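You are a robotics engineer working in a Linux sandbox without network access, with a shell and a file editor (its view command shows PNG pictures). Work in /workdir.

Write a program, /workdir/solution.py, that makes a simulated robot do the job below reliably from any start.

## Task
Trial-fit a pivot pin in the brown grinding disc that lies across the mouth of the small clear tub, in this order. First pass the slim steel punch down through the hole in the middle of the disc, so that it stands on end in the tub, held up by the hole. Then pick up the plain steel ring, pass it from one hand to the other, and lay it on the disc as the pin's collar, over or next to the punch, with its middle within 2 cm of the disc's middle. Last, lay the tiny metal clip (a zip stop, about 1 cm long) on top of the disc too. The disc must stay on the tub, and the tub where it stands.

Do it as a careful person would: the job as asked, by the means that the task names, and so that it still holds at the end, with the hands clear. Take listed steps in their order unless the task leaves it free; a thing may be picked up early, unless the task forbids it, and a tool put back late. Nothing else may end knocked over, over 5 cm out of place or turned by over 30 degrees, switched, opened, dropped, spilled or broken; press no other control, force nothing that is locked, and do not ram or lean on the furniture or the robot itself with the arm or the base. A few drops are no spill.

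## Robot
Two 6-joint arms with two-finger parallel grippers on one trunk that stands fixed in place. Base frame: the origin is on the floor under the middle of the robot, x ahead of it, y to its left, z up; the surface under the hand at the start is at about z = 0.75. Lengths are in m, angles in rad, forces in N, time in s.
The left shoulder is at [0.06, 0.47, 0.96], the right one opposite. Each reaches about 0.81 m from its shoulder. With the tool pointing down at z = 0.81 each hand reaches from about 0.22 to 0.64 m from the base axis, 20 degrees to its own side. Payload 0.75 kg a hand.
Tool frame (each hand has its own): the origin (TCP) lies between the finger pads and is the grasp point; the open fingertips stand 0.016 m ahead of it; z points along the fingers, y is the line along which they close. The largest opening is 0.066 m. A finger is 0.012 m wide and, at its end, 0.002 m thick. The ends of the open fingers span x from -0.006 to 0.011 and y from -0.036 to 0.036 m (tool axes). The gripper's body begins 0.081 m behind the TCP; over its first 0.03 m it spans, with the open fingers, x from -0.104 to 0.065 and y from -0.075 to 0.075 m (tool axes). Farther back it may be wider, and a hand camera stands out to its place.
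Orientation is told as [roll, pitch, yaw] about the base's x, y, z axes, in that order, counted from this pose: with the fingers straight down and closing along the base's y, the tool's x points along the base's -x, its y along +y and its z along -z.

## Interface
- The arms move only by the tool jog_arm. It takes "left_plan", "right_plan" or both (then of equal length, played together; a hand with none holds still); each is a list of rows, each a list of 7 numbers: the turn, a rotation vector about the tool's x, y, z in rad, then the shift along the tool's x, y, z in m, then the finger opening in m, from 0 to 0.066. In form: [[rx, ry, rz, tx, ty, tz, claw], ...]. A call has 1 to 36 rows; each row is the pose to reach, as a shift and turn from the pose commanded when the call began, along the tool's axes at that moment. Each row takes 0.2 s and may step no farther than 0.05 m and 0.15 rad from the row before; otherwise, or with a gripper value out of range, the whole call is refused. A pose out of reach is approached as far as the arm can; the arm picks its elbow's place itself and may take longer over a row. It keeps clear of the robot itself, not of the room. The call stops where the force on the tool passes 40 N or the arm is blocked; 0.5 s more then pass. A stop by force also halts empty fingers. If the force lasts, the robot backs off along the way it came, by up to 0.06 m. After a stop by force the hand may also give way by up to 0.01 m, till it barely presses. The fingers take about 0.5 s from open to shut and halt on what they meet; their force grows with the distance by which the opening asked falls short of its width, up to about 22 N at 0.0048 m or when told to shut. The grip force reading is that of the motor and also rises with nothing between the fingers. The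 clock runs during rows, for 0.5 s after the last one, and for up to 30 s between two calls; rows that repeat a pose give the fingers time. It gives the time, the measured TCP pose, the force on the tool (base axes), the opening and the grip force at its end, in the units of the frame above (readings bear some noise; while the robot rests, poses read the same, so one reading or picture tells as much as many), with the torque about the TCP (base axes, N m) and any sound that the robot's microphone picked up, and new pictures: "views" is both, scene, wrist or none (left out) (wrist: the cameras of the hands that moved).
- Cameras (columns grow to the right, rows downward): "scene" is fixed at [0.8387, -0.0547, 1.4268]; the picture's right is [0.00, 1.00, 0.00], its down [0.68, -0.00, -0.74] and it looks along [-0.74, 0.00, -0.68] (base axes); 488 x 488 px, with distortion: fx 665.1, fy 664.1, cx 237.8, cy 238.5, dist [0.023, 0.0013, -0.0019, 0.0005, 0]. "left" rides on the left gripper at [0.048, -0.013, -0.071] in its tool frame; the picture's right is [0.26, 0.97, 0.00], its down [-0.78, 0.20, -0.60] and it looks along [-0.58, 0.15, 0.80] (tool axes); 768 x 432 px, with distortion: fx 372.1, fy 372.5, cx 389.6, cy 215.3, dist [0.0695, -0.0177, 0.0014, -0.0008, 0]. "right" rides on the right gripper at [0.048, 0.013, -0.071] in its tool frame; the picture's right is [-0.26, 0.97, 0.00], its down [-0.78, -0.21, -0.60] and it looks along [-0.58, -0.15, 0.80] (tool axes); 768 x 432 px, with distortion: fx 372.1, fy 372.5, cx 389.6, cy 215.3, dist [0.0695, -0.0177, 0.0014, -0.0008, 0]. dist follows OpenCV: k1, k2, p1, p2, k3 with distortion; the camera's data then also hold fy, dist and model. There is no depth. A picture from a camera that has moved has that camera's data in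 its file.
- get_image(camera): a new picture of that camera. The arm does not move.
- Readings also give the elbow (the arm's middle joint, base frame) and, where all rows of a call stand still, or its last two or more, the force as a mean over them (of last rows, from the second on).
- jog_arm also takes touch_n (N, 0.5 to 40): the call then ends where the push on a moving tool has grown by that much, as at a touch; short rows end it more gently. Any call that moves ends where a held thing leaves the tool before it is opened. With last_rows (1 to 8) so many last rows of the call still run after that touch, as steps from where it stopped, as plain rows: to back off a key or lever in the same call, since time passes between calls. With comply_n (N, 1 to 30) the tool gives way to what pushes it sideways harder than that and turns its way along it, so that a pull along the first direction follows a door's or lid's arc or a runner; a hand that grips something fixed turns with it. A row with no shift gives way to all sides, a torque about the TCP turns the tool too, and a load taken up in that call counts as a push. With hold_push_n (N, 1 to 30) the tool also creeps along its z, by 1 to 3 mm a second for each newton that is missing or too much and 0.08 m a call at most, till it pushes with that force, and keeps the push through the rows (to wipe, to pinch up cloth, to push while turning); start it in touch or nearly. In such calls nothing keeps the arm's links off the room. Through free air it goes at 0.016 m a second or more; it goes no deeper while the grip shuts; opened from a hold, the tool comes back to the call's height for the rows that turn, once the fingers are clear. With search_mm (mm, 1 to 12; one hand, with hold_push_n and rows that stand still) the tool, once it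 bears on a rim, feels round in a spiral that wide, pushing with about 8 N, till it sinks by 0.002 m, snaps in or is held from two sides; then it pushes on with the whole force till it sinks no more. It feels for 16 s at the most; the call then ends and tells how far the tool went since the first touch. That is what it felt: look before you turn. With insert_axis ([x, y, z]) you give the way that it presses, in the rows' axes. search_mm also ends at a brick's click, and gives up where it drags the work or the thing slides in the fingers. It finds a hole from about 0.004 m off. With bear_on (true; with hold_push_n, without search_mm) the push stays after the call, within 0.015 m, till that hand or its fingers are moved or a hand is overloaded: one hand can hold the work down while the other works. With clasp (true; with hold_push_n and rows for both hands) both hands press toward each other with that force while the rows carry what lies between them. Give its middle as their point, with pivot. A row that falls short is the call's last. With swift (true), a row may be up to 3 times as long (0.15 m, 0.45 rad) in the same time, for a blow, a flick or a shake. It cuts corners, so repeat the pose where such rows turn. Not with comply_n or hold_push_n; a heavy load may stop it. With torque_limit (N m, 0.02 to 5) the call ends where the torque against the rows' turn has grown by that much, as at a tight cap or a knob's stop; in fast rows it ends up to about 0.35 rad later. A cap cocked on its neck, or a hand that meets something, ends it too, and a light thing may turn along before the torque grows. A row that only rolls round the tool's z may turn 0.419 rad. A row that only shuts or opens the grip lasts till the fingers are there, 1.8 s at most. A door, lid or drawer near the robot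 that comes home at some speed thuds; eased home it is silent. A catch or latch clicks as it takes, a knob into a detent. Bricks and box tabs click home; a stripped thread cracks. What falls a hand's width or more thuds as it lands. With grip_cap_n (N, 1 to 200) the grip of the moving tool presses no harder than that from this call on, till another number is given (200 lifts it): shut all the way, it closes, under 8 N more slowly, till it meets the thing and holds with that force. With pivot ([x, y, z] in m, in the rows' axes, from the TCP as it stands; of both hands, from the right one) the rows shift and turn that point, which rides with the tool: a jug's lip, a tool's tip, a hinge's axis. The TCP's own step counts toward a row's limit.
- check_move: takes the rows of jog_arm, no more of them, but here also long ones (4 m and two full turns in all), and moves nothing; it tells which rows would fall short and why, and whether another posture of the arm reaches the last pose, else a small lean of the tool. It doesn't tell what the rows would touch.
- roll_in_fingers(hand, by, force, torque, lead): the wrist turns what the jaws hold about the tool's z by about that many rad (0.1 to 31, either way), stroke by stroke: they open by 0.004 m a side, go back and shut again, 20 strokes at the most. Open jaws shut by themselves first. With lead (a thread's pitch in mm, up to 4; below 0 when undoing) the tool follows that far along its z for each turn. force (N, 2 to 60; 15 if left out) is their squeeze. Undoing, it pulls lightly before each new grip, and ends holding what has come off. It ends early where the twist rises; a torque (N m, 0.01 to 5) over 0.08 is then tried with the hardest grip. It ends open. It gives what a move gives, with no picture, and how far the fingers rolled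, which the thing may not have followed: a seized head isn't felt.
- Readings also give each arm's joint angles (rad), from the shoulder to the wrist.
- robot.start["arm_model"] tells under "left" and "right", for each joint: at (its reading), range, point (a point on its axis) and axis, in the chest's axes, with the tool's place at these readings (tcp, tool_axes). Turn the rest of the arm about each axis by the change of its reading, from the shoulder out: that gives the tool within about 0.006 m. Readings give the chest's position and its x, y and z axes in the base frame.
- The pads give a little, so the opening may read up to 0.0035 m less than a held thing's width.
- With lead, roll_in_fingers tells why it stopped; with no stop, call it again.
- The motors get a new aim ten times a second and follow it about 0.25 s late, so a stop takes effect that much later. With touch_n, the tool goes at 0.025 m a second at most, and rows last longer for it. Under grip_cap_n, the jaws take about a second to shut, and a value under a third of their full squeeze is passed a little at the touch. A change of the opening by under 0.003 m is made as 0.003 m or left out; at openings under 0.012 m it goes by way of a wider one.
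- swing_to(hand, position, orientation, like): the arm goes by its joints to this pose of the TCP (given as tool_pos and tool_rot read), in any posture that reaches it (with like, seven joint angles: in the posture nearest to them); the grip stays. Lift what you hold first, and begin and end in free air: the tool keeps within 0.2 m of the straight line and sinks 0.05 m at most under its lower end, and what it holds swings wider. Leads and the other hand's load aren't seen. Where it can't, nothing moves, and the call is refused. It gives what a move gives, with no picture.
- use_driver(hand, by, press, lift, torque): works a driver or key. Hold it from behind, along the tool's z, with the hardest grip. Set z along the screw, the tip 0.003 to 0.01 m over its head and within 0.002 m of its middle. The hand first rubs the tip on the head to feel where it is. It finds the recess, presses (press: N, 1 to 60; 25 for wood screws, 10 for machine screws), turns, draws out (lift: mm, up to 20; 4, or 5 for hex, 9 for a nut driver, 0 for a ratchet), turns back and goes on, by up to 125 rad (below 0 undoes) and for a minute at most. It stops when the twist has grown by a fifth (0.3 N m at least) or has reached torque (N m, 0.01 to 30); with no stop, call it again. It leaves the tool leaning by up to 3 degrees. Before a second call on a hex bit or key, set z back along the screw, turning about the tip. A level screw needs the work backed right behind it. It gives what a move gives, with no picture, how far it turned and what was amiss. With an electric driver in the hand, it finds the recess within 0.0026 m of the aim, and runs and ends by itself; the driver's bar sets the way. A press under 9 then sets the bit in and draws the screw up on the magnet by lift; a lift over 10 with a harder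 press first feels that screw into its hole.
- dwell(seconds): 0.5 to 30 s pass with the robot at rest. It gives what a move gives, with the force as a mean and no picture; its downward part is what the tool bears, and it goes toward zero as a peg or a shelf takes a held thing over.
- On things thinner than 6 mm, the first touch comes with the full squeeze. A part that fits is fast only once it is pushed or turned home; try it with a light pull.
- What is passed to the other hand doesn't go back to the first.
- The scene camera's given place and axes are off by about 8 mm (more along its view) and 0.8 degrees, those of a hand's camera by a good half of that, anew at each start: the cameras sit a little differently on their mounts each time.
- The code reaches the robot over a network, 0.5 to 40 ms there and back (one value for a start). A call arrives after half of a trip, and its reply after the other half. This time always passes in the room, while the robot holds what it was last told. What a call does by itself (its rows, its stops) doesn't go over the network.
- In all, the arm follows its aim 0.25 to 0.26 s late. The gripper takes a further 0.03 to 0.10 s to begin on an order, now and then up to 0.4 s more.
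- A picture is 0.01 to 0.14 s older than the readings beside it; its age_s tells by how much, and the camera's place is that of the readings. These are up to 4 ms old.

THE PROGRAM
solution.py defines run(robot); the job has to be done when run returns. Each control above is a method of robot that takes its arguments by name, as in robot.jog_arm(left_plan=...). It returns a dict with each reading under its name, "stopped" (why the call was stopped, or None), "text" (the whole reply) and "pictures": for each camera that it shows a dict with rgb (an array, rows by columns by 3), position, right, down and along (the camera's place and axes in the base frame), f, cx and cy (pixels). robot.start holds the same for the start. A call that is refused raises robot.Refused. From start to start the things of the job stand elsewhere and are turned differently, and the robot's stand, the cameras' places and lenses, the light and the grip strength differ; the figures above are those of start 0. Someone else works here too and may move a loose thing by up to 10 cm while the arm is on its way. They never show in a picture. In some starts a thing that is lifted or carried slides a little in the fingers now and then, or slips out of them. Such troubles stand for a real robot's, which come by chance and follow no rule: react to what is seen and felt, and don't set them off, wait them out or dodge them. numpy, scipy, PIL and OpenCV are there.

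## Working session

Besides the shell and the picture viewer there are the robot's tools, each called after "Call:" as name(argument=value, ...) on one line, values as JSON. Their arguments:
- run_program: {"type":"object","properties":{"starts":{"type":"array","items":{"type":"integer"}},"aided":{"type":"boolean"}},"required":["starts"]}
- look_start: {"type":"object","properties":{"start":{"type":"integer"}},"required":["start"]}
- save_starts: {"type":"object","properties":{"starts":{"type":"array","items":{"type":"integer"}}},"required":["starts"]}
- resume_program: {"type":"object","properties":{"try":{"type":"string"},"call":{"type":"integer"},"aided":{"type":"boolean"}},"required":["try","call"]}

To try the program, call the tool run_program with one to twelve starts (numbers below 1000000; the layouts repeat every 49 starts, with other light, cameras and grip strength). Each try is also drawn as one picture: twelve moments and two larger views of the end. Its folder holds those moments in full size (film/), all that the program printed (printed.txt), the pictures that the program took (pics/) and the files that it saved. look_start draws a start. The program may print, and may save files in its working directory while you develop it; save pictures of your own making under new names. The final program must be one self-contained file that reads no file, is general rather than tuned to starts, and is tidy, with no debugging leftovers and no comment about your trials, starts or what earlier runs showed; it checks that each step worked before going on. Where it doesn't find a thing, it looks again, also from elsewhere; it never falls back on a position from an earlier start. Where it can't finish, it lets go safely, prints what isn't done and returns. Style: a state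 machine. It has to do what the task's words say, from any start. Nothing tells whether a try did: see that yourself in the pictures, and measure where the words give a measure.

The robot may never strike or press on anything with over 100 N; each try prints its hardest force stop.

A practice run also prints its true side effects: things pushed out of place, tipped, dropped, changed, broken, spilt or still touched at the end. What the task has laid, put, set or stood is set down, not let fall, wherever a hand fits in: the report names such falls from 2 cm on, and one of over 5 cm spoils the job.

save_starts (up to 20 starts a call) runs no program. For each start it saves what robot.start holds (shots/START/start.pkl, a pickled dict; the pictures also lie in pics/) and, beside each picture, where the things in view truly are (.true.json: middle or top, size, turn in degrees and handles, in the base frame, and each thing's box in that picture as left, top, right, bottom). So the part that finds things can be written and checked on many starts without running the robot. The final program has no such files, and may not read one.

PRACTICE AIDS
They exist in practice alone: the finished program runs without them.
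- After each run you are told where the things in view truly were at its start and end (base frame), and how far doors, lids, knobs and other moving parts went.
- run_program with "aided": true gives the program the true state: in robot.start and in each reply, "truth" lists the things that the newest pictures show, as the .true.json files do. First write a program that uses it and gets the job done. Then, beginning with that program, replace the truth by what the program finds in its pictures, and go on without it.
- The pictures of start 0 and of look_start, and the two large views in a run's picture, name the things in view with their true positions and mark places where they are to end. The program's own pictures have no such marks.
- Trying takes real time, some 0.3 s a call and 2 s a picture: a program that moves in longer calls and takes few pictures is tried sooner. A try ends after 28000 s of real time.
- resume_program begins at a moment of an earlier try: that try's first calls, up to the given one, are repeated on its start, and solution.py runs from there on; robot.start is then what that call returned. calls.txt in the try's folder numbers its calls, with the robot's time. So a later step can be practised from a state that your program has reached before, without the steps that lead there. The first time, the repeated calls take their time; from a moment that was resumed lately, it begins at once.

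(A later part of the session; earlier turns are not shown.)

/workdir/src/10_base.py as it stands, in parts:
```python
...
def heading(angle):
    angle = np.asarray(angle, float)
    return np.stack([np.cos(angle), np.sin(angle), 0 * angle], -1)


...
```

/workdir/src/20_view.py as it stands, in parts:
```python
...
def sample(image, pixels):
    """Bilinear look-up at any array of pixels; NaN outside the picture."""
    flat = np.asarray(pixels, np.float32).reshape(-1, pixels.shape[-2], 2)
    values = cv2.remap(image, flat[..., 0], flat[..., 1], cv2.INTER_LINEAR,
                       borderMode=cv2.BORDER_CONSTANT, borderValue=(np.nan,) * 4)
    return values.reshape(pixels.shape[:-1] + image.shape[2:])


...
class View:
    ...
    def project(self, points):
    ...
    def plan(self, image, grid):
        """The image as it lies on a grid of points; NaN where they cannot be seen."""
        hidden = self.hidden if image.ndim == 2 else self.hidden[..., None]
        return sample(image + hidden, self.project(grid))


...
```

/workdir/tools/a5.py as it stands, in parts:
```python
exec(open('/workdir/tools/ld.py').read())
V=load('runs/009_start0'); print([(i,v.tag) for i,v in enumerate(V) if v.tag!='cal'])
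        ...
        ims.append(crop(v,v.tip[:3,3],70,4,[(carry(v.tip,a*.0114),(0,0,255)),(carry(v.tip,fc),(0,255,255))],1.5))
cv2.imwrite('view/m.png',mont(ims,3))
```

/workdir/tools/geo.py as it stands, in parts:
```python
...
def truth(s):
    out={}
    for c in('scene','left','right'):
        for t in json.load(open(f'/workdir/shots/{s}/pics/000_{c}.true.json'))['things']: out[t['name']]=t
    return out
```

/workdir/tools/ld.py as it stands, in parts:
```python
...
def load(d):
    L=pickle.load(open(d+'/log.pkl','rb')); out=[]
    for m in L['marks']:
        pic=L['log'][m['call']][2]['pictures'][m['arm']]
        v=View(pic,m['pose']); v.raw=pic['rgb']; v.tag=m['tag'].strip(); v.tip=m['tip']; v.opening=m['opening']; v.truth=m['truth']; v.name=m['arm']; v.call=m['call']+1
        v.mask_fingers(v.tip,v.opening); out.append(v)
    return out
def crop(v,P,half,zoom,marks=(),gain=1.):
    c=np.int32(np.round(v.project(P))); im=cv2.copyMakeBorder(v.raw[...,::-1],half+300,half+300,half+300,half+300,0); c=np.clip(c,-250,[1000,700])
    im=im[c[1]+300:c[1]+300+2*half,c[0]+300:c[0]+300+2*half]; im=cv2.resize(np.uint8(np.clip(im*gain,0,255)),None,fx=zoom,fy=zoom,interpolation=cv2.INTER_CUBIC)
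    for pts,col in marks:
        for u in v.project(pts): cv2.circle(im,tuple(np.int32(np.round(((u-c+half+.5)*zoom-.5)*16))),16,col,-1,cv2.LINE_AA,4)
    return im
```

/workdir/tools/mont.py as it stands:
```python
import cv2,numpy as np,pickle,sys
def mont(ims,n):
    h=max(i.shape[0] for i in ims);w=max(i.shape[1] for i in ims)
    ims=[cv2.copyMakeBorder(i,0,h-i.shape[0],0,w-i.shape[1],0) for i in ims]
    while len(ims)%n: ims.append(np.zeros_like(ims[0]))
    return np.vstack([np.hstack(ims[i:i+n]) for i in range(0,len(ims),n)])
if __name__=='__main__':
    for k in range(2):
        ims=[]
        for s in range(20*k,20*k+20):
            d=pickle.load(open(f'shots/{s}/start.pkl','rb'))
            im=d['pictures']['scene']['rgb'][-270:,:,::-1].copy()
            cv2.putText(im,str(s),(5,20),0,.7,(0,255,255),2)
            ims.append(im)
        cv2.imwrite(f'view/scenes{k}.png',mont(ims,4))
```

Call:
run_program(starts=[30,2,23,5], aided=true)

```text
start 30: the program ran to its end; ended at 406 s after 165 calls; force stops 0; side effects: none; picture: runs/010_start30/film.png
truly, at the start (base frame, m): steel punch middle [0.503, 0.035, 0.754], turned 97.0 degrees; small lidded tub middle [0.482, -0.11, 0.774], turned -90.0 degrees; steel ring middle [0.56, 0.057, 0.752], turned 92.0 degrees; grinding disc middle [0.482, -0.11, 0.8], turned -90.0 degrees; zip stop middle [0.498, -0.177, 0.751], turned -97.0 degrees; lid middle [0.552, -0.53, 0.847], turned -90.0 degrees; lid middle [0.402, -0.52, 0.758], turned -90.0 degrees; parts jar middle [0.552, -0.53, 0.797], turned -90.0 degrees; left lid clip middle [0.712, -0.388, 0.798], turned to -0.0 degrees (shut 0.0, open 100.0); open gusset bag middle [0.74, -0.27, 0.778]
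truly, at the end (base frame, m): steel punch middle [0.48, -0.109, 0.786], turned 145.0 degrees; small lidded tub middle [0.482, -0.11, 0.774], turned -90.0 degrees; steel ring middle [0.478, -0.11, 0.804], turned 180.0 degrees; grinding disc middle [0.482, -0.11, 0.8], turned -90.0 degrees; zip stop middle [0.453, -0.106, 0.803], turned 161.0 degrees; lid middle [0.402, -0.52, 0.758], turned -90.0 degrees; lid middle [0.552, -0.53, 0.847], turned -90.0 degrees; parts jar middle [0.552, -0.53, 0.797], turned -90.0 degrees
truly, parts that move: left lid clip turns from 0 (shut) to 100 (open) degrees: -0 at the start, -0 to -0 on the way, -0 at the end
lt', 2)
lay lean 4.0
hand-over at [ 323.9 -108.2  892.9] [ 0.38 -0.92 -0.09] q [0.93 0.65 1.58 1.77 0.65 1.98] [ 0.45  0.7   1.98  1.7   1.55 -0.28]
facing open 66.1 F 0.1 tip [ 339.2 -147.6  887.6] ('in tip', array([ 2.7, -1.6, 43.2]), 'at', [0.322, -0.108, 0.89], 'yaw', -69.0, 'tilt', 84)
  expected [ 323.9 -108.   891.8]
giver open 21.6 F 26.3 tip [ 319.7 -105.7  890.5] ('in tip', array([ 2.3, -1. ,  2.1]), 'at', [0.322, -0.108, 0.89], 'yaw', -69.0, 'tilt', 84)
  miss [0.2 0.3 0.4] [-0.1 -0.2 -0.1]
around open 40.0 F 0.0 tip [ 321.8 -101.   892.5] ('in tip', array([ 0.5, -1. , -7. ]), 'at', [0.323, -0.108, 0.892], 'yaw', -70.0, 'tilt', 84)
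both open 21.2 F 26.8 tip [ 322.2 -100.9  893. ] ('in tip', array([ 1.2, -1. , -6.9]), 'at', [0.323, -0.108, 0.893], 'yaw', -69.0, 'tilt', 84)
taken open 21.2 F 27.2 tip [ 322.3 -101.1  893.2] ('in tip', array([ 1.1, -1.2, -6.8]), 'at', [0.323, -0.108, 0.893], 'yaw', -73.0, 'tilt', 84)
  hold2 [-0.  0. -7.]
above open 21.2 F 26.5 tip [ 479.2 -108.5  851.7] ('in tip', array([ 2.3,  0.3, -5.5]), 'at', [0.477, -0.11, 0.857], 'yaw', 180.0, 'tilt', 178)
just above open 21.2 F 26.7 tip [ 479.9 -108.   826.2] ('in tip', array([ 2.3, -0.3, -6. ]), 'at', [0.478, -0.11, 0.832], 'yaw', 179.0, 'tilt', 178)
  miss [0.5 0.2 0.1] [ 0.2 -0.2 -0.1]
laid open 66.1 F 0.1 tip [ 478.8 -107.7  868.7] ('in tip', array([ 6.8, -1.3, 64.3]), 'at', [0.478, -0.11, 0.804], 'yaw', 180.0, 'tilt', 180)
clip grasp -12.000000000000002 0
hover zip stop open 66.1 F 0.0 tip [ 498.3 -177.   800. ] ('in tip', array([-10.2,  -0.2,  47.9]), 'at', [0.498, -0.177, 0.751], 'yaw', -97.0, 'tilt', 0)
  low miss [ 0.3 -0.6 -0. ] [-0.1 -0.  -0.2] q [0.51 0.75 1.42 0.23 0.86 2.05]
  touch miss [-0.1 -0.2  0. ] [-0.  -0.1 -0.1] [1.4, 0.0, 8.7]
  relaxed miss [-0.1 -0.2  0.1] [ 0.1 -0.1 -0.1] [0.2, 0.9, -1.2]
  shut miss [-0.5 -0.4  0.3] [ 0.1 -0.  -0.2]
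  shut open 4.0 F 27.0 tip [ 497.6 -176.6  752.7] ('in tip', array([-1.6, -0.5,  0.4]), 'at', [0.497, -0.178, 0.752], 'yaw', -97.0, 'tilt', 0)
  lifted open 4.0 F 27.5 tip [ 497.6 -176.4  801.6] ('in tip', array([-0.8, -0.5,  0.4]), 'at', [0.497, -0.177, 0.801], 'yaw', -97.0, 'tilt', 0)
above open 4.0 F 27.2 tip [ 453.6 -105.4  853. ] ('in tip', array([-0.9, -0.2,  0.8]), 'at', [0.453, -0.105, 0.852], 'yaw', 161.0, 'tilt', 0)
  miss [ 0.2 -0.3  0.1] [-0.1  0.1  0.2]
laid open 65.5 F 0.1 tip [ 454.  -105.2  867.7] ('in tip', array([-14. ,   1. ,  63.2]), 'at', [0.453, -0.106, 0.803], 'yaw', 161.0, 'tilt', 0)
time 406.2

start 2: the program ran to its end; ended at 372 s after 155 calls; force stops 0; side effects: none; picture: runs/010_start2/film.png
truly, at the start (base frame, m): steel punch middle [0.437, 0.186, 0.754], turned 81.0 degrees; small lidded tub middle [0.499, -0.06, 0.774], turned -90.0 degrees; steel ring middle [0.598, 0.246, 0.752], turned -72.0 degrees; grinding disc middle [0.499, -0.06, 0.8], turned -90.0 degrees; zip stop middle [0.508, -0.221, 0.751], turned -122.0 degrees; lid middle [0.419, -0.47, 0.758], turned -90.0 degrees
truly, at the end (base frame, m): steel punch middle [0.497, -0.061, 0.786], turned 165.0 degrees; small lidded tub middle [0.499, -0.06, 0.774], turned -90.0 degrees; steel ring middle [0.495, -0.063, 0.804], turned -13.0 degrees; grinding disc middle [0.499, -0.06, 0.8], turned -90.0 degrees; zip stop middle [0.48, -0.081, 0.803], turned -8.0 degrees; lid middle [0.419, -0.47, 0.758], turned -90.0 degrees; lid middle [0.569, -0.48, 0.847], turned -90.0 degrees; parts jar middle [0.569, -0.48, 0.797], turned -90.0 degrees
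truly, parts that move: left lid clip turns from 0 (shut) to 100 (open) degrees: -0 at the start, -0 to -0 on the way, -0 at the end
7,  1.4]), 'at', [0.597, 0.244, 0.801], 'yaw', -71.0, 'tilt', 0)
lay lean 16.0
hand-over at [502.3 -20.1 886.1] [ 0.05 -0.99  0.09] q [0.51 1.05 1.13 1.86 1.22 1.95] [0.57 0.8  1.41 1.59 0.88 0.44]
facing open 66.0 F 0.0 tip [508.2 -63.1 890.5] ('in tip', array([13.5, -0.3, 43.3]), 'at', [0.505, -0.018, 0.887], 'yaw', -166.0, 'tilt', 95)
  expected [503.7 -19.8 887.2]
giver open 21.0 F 30.9 tip [502.7 -17.9 887.4] ('in tip', array([ 1.8, -1.6, -0.1]), 'at', [0.505, -0.018, 0.887], 'yaw', -166.0, 'tilt', 95)
  miss [-0.6 -0.6 -0.5] [-0.1 -0.1 -0.1]
around open 40.0 F 0.0 tip [503.7 -13.8 884.4] ('in tip', array([ 1.1,  2.6, -4.1]), 'at', [0.505, -0.017, 0.888], 'yaw', -166.0, 'tilt', 95)
both open 21.5 F 33.0 tip [505.8 -14.5 885.8] ('in tip', array([ 2.9, -1. , -4.6]), 'at', [0.503, -0.018, 0.889], 'yaw', -166.0, 'tilt', 95)
taken open 21.5 F 33.3 tip [505.4 -14.4 885.7] ('in tip', array([ 1.9, -1.2, -4.3]), 'at', [0.503, -0.018, 0.888], 'yaw', -166.0, 'tilt', 95)
  hold2 [ 0.  0. -7.]
above open 21.5 F 32.9 tip [496.4 -59.5 847.6] ('in tip', array([ 4.1, -0.2, -3.6]), 'at', [0.493, -0.063, 0.85], 'yaw', -13.0, 'tilt', 179)
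just above open 21.5 F 32.8 tip [497.5 -58.9 826.1] ('in tip', array([ 3. , -0.5, -3.8]), 'at', [0.495, -0.062, 0.829], 'yaw', -13.0, 'tilt', 179)
  miss [ 1.1 -1.1  0.5] [-0.  -0.4  0.1]
laid open 66.0 F 0.0 tip [497.2 -57.9 869.6] ('in tip', array([23.2, -2.5, 61.5]), 'at', [0.495, -0.063, 0.804], 'yaw', -13.0, 'tilt', 180)
clip grasp 0.0 2
hover zip stop open 66.0 F 0.1 tip [ 505.7 -222.6  800. ] ('in tip', array([-2.9, -1.1, 49. ]), 'at', [0.508, -0.221, 0.751], 'yaw', -122.0, 'tilt', 0)
  low miss [-0.9 -0.5 -0.1] [ 0.1  0.1 -0. ] q [ 0.54  0.81  1.29 -0.09  1.05 -0.48]
  touch miss [1.9 0.4 0.8] [ 0.3 -0.2 -0.1] [-17.6, -11.1, 6.6]
  relaxed miss [2.4 0.7 1. ] [ 0.4 -0.3  0. ] [2.0, 1.6, -1.6]
  shut miss [2.5 0.7 1.3] [ 0.5 -0.3  0.2]
  shut open 3.9 F 32.7 tip [ 510.5 -220.3  752.7] ('in tip', array([ 1.7, -0.5,  0.6]), 'at', [0.51, -0.222, 0.752], 'yaw', -122.0, 'tilt', 0)
  lifted open 3.9 F 33.1 tip [ 508.  -221.3  800.8] ('in tip', array([ 2. , -0.1,  0.8]), 'at', [0.507, -0.223, 0.8], 'yaw', -122.0, 'tilt', 1)
above open 3.9 F 33.3 tip [478.9 -81.7 853.2] ('in tip', array([1.1, 0.2, 0.3]), 'at', [0.48, -0.082, 0.853], 'yaw', -8.0, 'tilt', 9)
  miss [-0.1  0.8  0.5] [0.1 0.  0.2]
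laid open 65.7 F 0.1 tip [476.4 -80.4 867.4] ('in tip', array([-1.8,  7.8, 64. ]), 'at', [0.48, -0.081, 0.803], 'yaw', -8.0, 'tilt', 0)
time 372.2

start 23: the program ran to its end; ended at 394 s after 168 calls; force stops 0; side effects: none; picture: runs/010_start23/film.png
truly, at the start (base frame, m): steel punch middle [0.475, 0.087, 0.754], turned -156.0 degrees; small lidded tub middle [0.507, -0.06, 0.774], turned -90.0 degrees; steel ring middle [0.568, 0.211, 0.752], turned 2.0 degrees; grinding disc middle [0.507, -0.06, 0.8], turned -90.0 degrees; zip stop middle [0.673, -0.195, 0.751], turned 86.0 degrees; lid middle [0.427, -0.47, 0.758], turned -90.0 degrees; lid middle [0.577, -0.48, 0.847], turned -90.0 degrees; left lid clip middle [0.737, -0.338, 0.798], turned to -0.0 degrees (shut 0.0, open 100.0)
truly, at the end (base frame, m): steel punch middle [0.505, -0.061, 0.785], turned -140.0 degrees; small lidded tub middle [0.507, -0.06, 0.774], turned -90.0 degrees; steel ring middle [0.499, -0.066, 0.804], turned -77.0 degrees; grinding disc middle [0.505, -0.062, 0.8], turned -90.0 degrees; zip stop middle [0.479, -0.056, 0.803], turned 86.0 degrees; lid middle [0.427, -0.47, 0.758], turned -90.0 degrees; lid middle [0.577, -0.48, 0.847], turned -90.0 degrees; parts jar middle [0.577, -0.48, 0.797], turned -90.0 degrees
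truly, parts that move: left lid clip turns from 0 (shut) to 100 (open) degrees: -0 at the start, -0 to -0 on the way, -0 at the end; stapler arm turns from 0 (shut) to 9 (open) degrees: -0 at the start, -0 to -0 on the way, -0 at the end
,  0.8]), 'at', [0.569, 0.211, 0.8], 'yaw', 2.0, 'tilt', 0)
lay lean 16.0
hand-over at [502.3 -20.1 886.1] [ 0.05 -0.99  0.09] q [0.56 1.03 1.2  1.88 1.17 1.86] [0.53 0.78 1.44 1.71 0.87 0.36]
facing open 66.1 F 0.1 tip [505.9 -62.9 888.6] ('in tip', array([13. ,  2.1, 44.1]), 'at', [0.505, -0.017, 0.886], 'yaw', -178.0, 'tilt', 95)
  expected [502.9 -20.1 885.6]
giver open 21.0 F 32.4 tip [503.2 -18.7 886.9] ('in tip', array([ 1. , -1.7, -1.8]), 'at', [0.505, -0.017, 0.886], 'yaw', -178.0, 'tilt', 95)
  miss [ 0.4  0.8 -0.1] [ 0.   0.2 -0.2]
around open 40.0 F 0.1 tip [503.9 -12.7 883.3] ('in tip', array([ 2.6,  3.5, -5.8]), 'at', [0.505, -0.017, 0.889], 'yaw', -178.0, 'tilt', 95)
both open 21.3 F 32.5 tip [505.8 -13.4 885.1] ('in tip', array([ 3.1, -0.8, -5.9]), 'at', [0.503, -0.018, 0.889], 'yaw', -178.0, 'tilt', 95)
taken open 21.3 F 32.7 tip [505.6 -13.  885.1] ('in tip', array([ 2.9, -0.5, -6.2]), 'at', [0.503, -0.018, 0.889], 'yaw', -178.0, 'tilt', 95)
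  hold2 [-0. -0. -7.]
above open 21.3 F 32.2 tip [503.9 -61.7 851.8] ('in tip', array([ 3.1, -0.5, -5.3]), 'at', [0.501, -0.065, 0.856], 'yaw', -77.0, 'tilt', 179)
just above open 21.3 F 32.5 tip [504.4 -59.8 826.1] ('in tip', array([ 4. , -0.8, -5.3]), 'at', [0.501, -0.064, 0.83], 'yaw', -77.0, 'tilt', 179)
  miss [-1.6 -2.4 -1.7] [-0.2  0.2  0. ]
laid open 66.1 F 0.2 tip [504.3 -59.9 866.5] ('in tip', array([24.7, -0.6, 58. ]), 'at', [0.499, -0.066, 0.804], 'yaw', -77.0, 'tilt', 180)
clip grasp 36.0 3
hover zip stop open 66.1 F 0.0 tip [ 672.6 -195.5  800.3] ('in tip', array([28.4,  1. , 40.3]), 'at', [0.673, -0.195, 0.751], 'yaw', 86.0, 'tilt', 0)
  low miss [-0.3  0.  -1.8] [ 0.3 -0.1  0.3] q [ 0.51  1.06  0.93 -0.51  0.68  0.88]
  touch miss [1.2 0.6 1.4] [ 0.4 -0.6 -0.2] [-9.6, -6.1, 5.6]
  relaxed miss [1.8 1.  2.2] [ 0.5 -0.7 -0.2] [-8.8, -4.6, 0.3]
  shut miss [2.8 1.8 2.8] [ 0.7 -1.  -0.2]
  shut open 10.9 F 21.6 tip [ 678.6 -193.4  756.8] ('in tip', array([6.6, 0. , 1. ]), 'at', [0.674, -0.193, 0.752], 'yaw', 86.0, 'tilt', 0)
  lifted open 10.9 F 21.2 tip [ 677.  -193.2  803.9] ('in tip', array([ 6.9, -0.2,  1. ]), 'at', [0.672, -0.193, 0.799], 'yaw', 87.0, 'tilt', 1)
above open 10.9 F 21.7 tip [486.4 -52.3 859.3] ('in tip', array([ 6.6, -1.2,  1.6]), 'at', [0.482, -0.053, 0.854], 'yaw', 87.0, 'tilt', 1)
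  miss [-0.5  0.3  2.7] [ 0.2 -0.4  0. ]
laid open 66.1 F 0.0 tip [485.  -54.4 873.7] ('in tip', array([47.1, -3.5, 52.9]), 'at', [0.479, -0.056, 0.803], 'yaw', 86.0, 'tilt', 0)
time 394.0

start 5: the program ran to its end; ended at 374 s after 157 calls; force stops 0; side effects: none; picture: runs/010_start5/film.png
truly, at the start (base frame, m): steel punch middle [0.409, 0.228, 0.754], turned -160.0 degrees; small lidded tub middle [0.474, -0.01, 0.774], turned -90.0 degrees; steel ring middle [0.496, 0.151, 0.752], turned -132.0 degrees; grinding disc middle [0.474, -0.01, 0.8], turned -90.0 degrees; zip stop middle [0.553, -0.102, 0.751], turned -153.0 degrees; lid middle [0.394, -0.42, 0.758], turned -90.0 degrees
truly, at the end (base frame, m): steel punch middle [0.471, -0.009, 0.786], turned -170.0 degrees; small lidded tub middle [0.474, -0.01, 0.774], turned -90.0 degrees; steel ring middle [0.472, -0.009, 0.804], turned 55.0 degrees; grinding disc middle [0.474, -0.01, 0.8], turned -90.0 degrees; zip stop middle [0.448, -0.02, 0.803], turned -124.0 degrees; lid middle [0.394, -0.42, 0.758], turned -90.0 degrees; lid middle [0.544, -0.43, 0.847], turned -90.0 degrees; parts jar middle [0.544, -0.43, 0.797], turned -90.0 degrees
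truly, parts that move: left lid clip turns from 0 (shut) to 100 (open) degrees: -0 at the start, -0 to -0 on the way, -0 at the end
ray([ 0.4,  0. , -1. ]), 'at', [0.495, 0.151, 0.803], 'yaw', -133.0, 'tilt', 1)
lay lean 20.0
hand-over at [375.5 180.9 878.7] [-0.1  -0.99 -0.05] q [0.2  0.64 2.12 1.7  1.48 2.23] [0.97 0.99 1.07 1.78 0.59 1.43]
facing open 66.0 F 0.1 tip [370.7 137.  875.6] ('in tip', array([16.2, -0.2, 43.4]), 'at', [0.375, 0.183, 0.878], 'yaw', 146.0, 'tilt', 86)
  expected [375.3 180.4 879. ]
giver open 21.5 F 26.4 tip [374.1 180.6 879.9] ('in tip', array([ 1.1, -1.8, -2.4]), 'at', [0.375, 0.183, 0.878], 'yaw', 146.0, 'tilt', 86)
  miss [-0.1 -0.7  0.1] [-0.   0.1  0.1]
around open 40.0 F 0.1 tip [375.3 186.4 877. ] ('in tip', array([-0.1, -0.2, -3.5]), 'at', [0.375, 0.183, 0.878], 'yaw', 146.0, 'tilt', 86)
both open 21.3 F 27.1 tip [375.7 186.2 877.6] ('in tip', array([ 0.5,  0.3, -3.4]), 'at', [0.376, 0.183, 0.879], 'yaw', 145.0, 'tilt', 86)
taken open 21.3 F 27.4 tip [375.7 186.1 877.8] ('in tip', array([ 0. ,  0.4, -4.2]), 'at', [0.376, 0.182, 0.879], 'yaw', 146.0, 'tilt', 86)
  hold2 [ 0. -0. -7.]
above open 21.3 F 27.1 tip [475.6  -5.5 853.3] ('in tip', array([ 1.1,  0.2, -3.3]), 'at', [0.474, -0.007, 0.856], 'yaw', 55.0, 'tilt', 179)
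just above open 21.3 F 26.5 tip [472.   -6.6 826.2] ('in tip', array([ 1. , -0.1, -2.3]), 'at', [0.471, -0.008, 0.828], 'yaw', 55.0, 'tilt', 179)
  miss [1.2 0.  0.7] [ 0.4 -0.3 -0.1]
laid open 66.0 F 0.0 tip [470.9  -7.3 864.5] ('in tip', array([21. , -1.8, 56.7]), 'at', [0.472, -0.009, 0.804], 'yaw', 55.0, 'tilt', 180)
clip grasp 20.0 2
hover zip stop open 66.0 F 0.0 tip [ 555.6 -100.   804.2] ('in tip', array([21.3, -0.5, 48.9]), 'at', [0.553, -0.102, 0.751], 'yaw', -153.0, 'tilt', 0)
  low miss [ 0.7 -0.1 -0.2] [-0.2  0.1  0. ] q [ 0.67  0.94  1.07 -0.11  0.8   0.29]
  touch miss [0.5 0.1 0.3] [ 0.1 -0.  -0. ] [3.7, 3.2, 8.3]
  relaxed miss [-0.1  0.5  0.4] [ 0.1  0.1 -0.1] [4.8, 4.1, -1.3]
  shut miss [0.7 0.2 0.6] [-0.  -0.1  0. ]
  shut open 3.9 F 27.6 tip [ 555.7 -100.8  753.6] ('in tip', array([3.3, 0.1, 0.5]), 'at', [0.553, -0.102, 0.752], 'yaw', -153.0, 'tilt', 1)
  lifted open 3.9 F 26.8 tip [ 555.  -102.   801.9] ('in tip', array([2.7, 0. , 1. ]), 'at', [0.553, -0.103, 0.8], 'yaw', -153.0, 'tilt', 1)
above open 3.9 F 27.7 tip [446.2 -19.5 849.4] ('in tip', array([ 3. , -0.4,  0.4]), 'at', [0.445, -0.022, 0.848], 'yaw', -124.0, 'tilt', 1)
  miss [0.8 0.3 0.6] [0.  0.  0.1]
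laid open 66.0 F 0.1 tip [448.  -18.3 868.8] ('in tip', array([23.9, -0.9, 61.3]), 'at', [0.448, -0.02, 0.803], 'yaw', -124.0, 'tilt', 0)
time 374.5
```

```bash
cd /workdir
cat > tools/a6.py <<'EOF'
exec(open('/workdir/tools/ld.py').read())
import glob
for name,half,zoom in(('zip stop',24,4),('steel ring',48,2),('steel punch',96,1)):
  ims=[]
  for d in sorted(glob.glob('runs/010*')):
    row=[]
    for v in load(d):
        if (v.tag=='survey' or v.tag.startswith('hover')) and name in v.truth:
            P=np.array(v.truth[name]['centre'])
            if P[2]<.76 and np.isfinite(v.plan(v.hidden,P[None,None])).all() and np.linalg.norm(P-v.eye)<.36:
                im=crop(v,P,half,zoom); cv2.putText(im,'%s %d'%(v.tag[:1],np.linalg.norm(P-v.eye)*1e3),(2,12),0,.45,(0,0,255),1); row.append(im)
    row=(row[:3]+row[-1:]) if len(row)>4 else row
    ims+=row+[np.zeros((192,192,3),np.uint8)]*(4-len(row))
  cv2.imwrite('view/t_%s.png'%name[-4:],mont(ims,8))
cv2.imwrite('view/m.png',np.vstack([cv2.imread('view/t_%s.png'%n) for n in('stop','ring','unch')]))
EOF
python3 tools/a6.py
```

```text
(no output)
```

View /workdir/view/m.png

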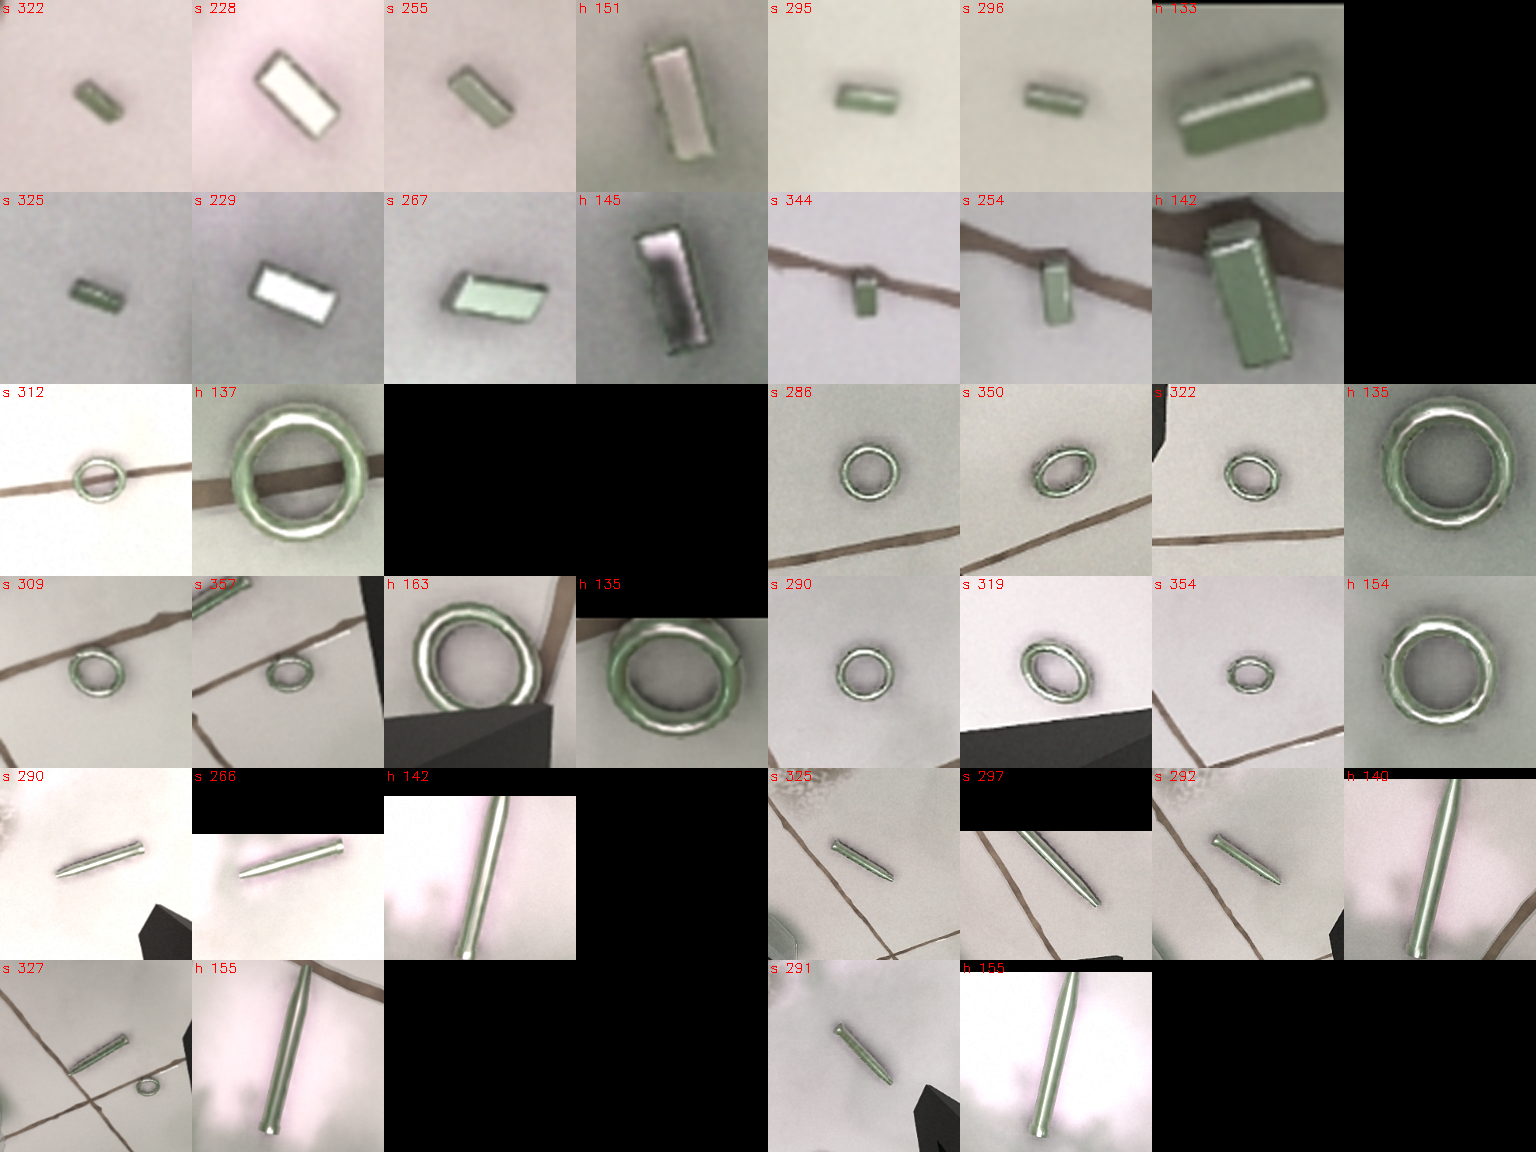

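```bash
cd /workdir; cat > tools/a7.py <<'EOF'
exec(open('/workdir/tools/ld.py').read())
import glob
rows=[]
def rect(v,P,yaw,z,L,W,res=.0001):
    a=heading(yaw); b=np.cross(Z,a)
    g=np.r_[P[:2],z]+np.arange(-W,W,res)[:,None,None]*b+np.arange(-L,L,res)[None,:,None]*a
    im=np.uint8(np.nan_to_num(sample(v.raw.astype(np.float32),v.project(g)))[...,::-1]).copy()
    for k in range(0,im.shape[1],10): im[:(8 if k%50 else 16),k]=(0,0,255)
    for k in range(0,im.shape[0],10): im[k,:(8 if k%50 else 16)]=(0,0,255)
    return im
cl=[]
for d in sorted(glob.glob('runs/010*'))+['runs/009_start0']:
    for v in load(d):
        if v.tag=='hover steel punch':
            t=v.truth['steel punch']; rows.append(rect(v,t['centre'],np.radians(t['yaw']),.7537,.038,.008))
        if v.tag=='hover zip stop':
            t=v.truth['zip stop']; cl.append(rect(v,t['centre'],np.radians(t['yaw']),.753,.01,.008,.00005)); print(t)
        if v.tag=='observe': ob=crop(v,np.array(v.truth['steel punch']['centre']),100,2); rows.append(cv2.rotate(ob,cv2.ROTATE_90_CLOCKWISE)[120:280])
cv2.imwrite('view/m.png',mont([mont(rows,2),mont(cl,3)],1)[:1460])
EOF
python3 tools/a7.py
```

```text
{'name': 'zip stop', 'centre': [0.508, -0.221, 0.751], 'size': [0.012, 0.005, 0.003], 'yaw': -122.0, 'tilt': 0, 'foot_top_z': [0.75, 0.753]}
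{'name': 'zip stop', 'centre': [0.673, -0.195, 0.751], 'size': [0.012, 0.005, 0.003], 'yaw': 86.0, 'tilt': 0, 'foot_top_z': [0.75, 0.753]}
{'name': 'zip stop', 'centre': [0.498, -0.177, 0.751], 'size': [0.012, 0.005, 0.003], 'yaw': -97.0, 'tilt': 0, 'foot_top_z': [0.75, 0.753]}
{'name': 'zip stop', 'centre': [0.553, -0.102, 0.751], 'size': [0.012, 0.005, 0.003], 'yaw': -153.0, 'tilt': 0, 'foot_top_z': [0.75, 0.753]}
{'name': 'zip stop', 'centre': [0.414, -0.269, 0.751], 'size': [0.012, 0.005, 0.003], 'yaw': 134.0, 'tilt': 0, 'foot_top_z': [0.75, 0.753]}
```

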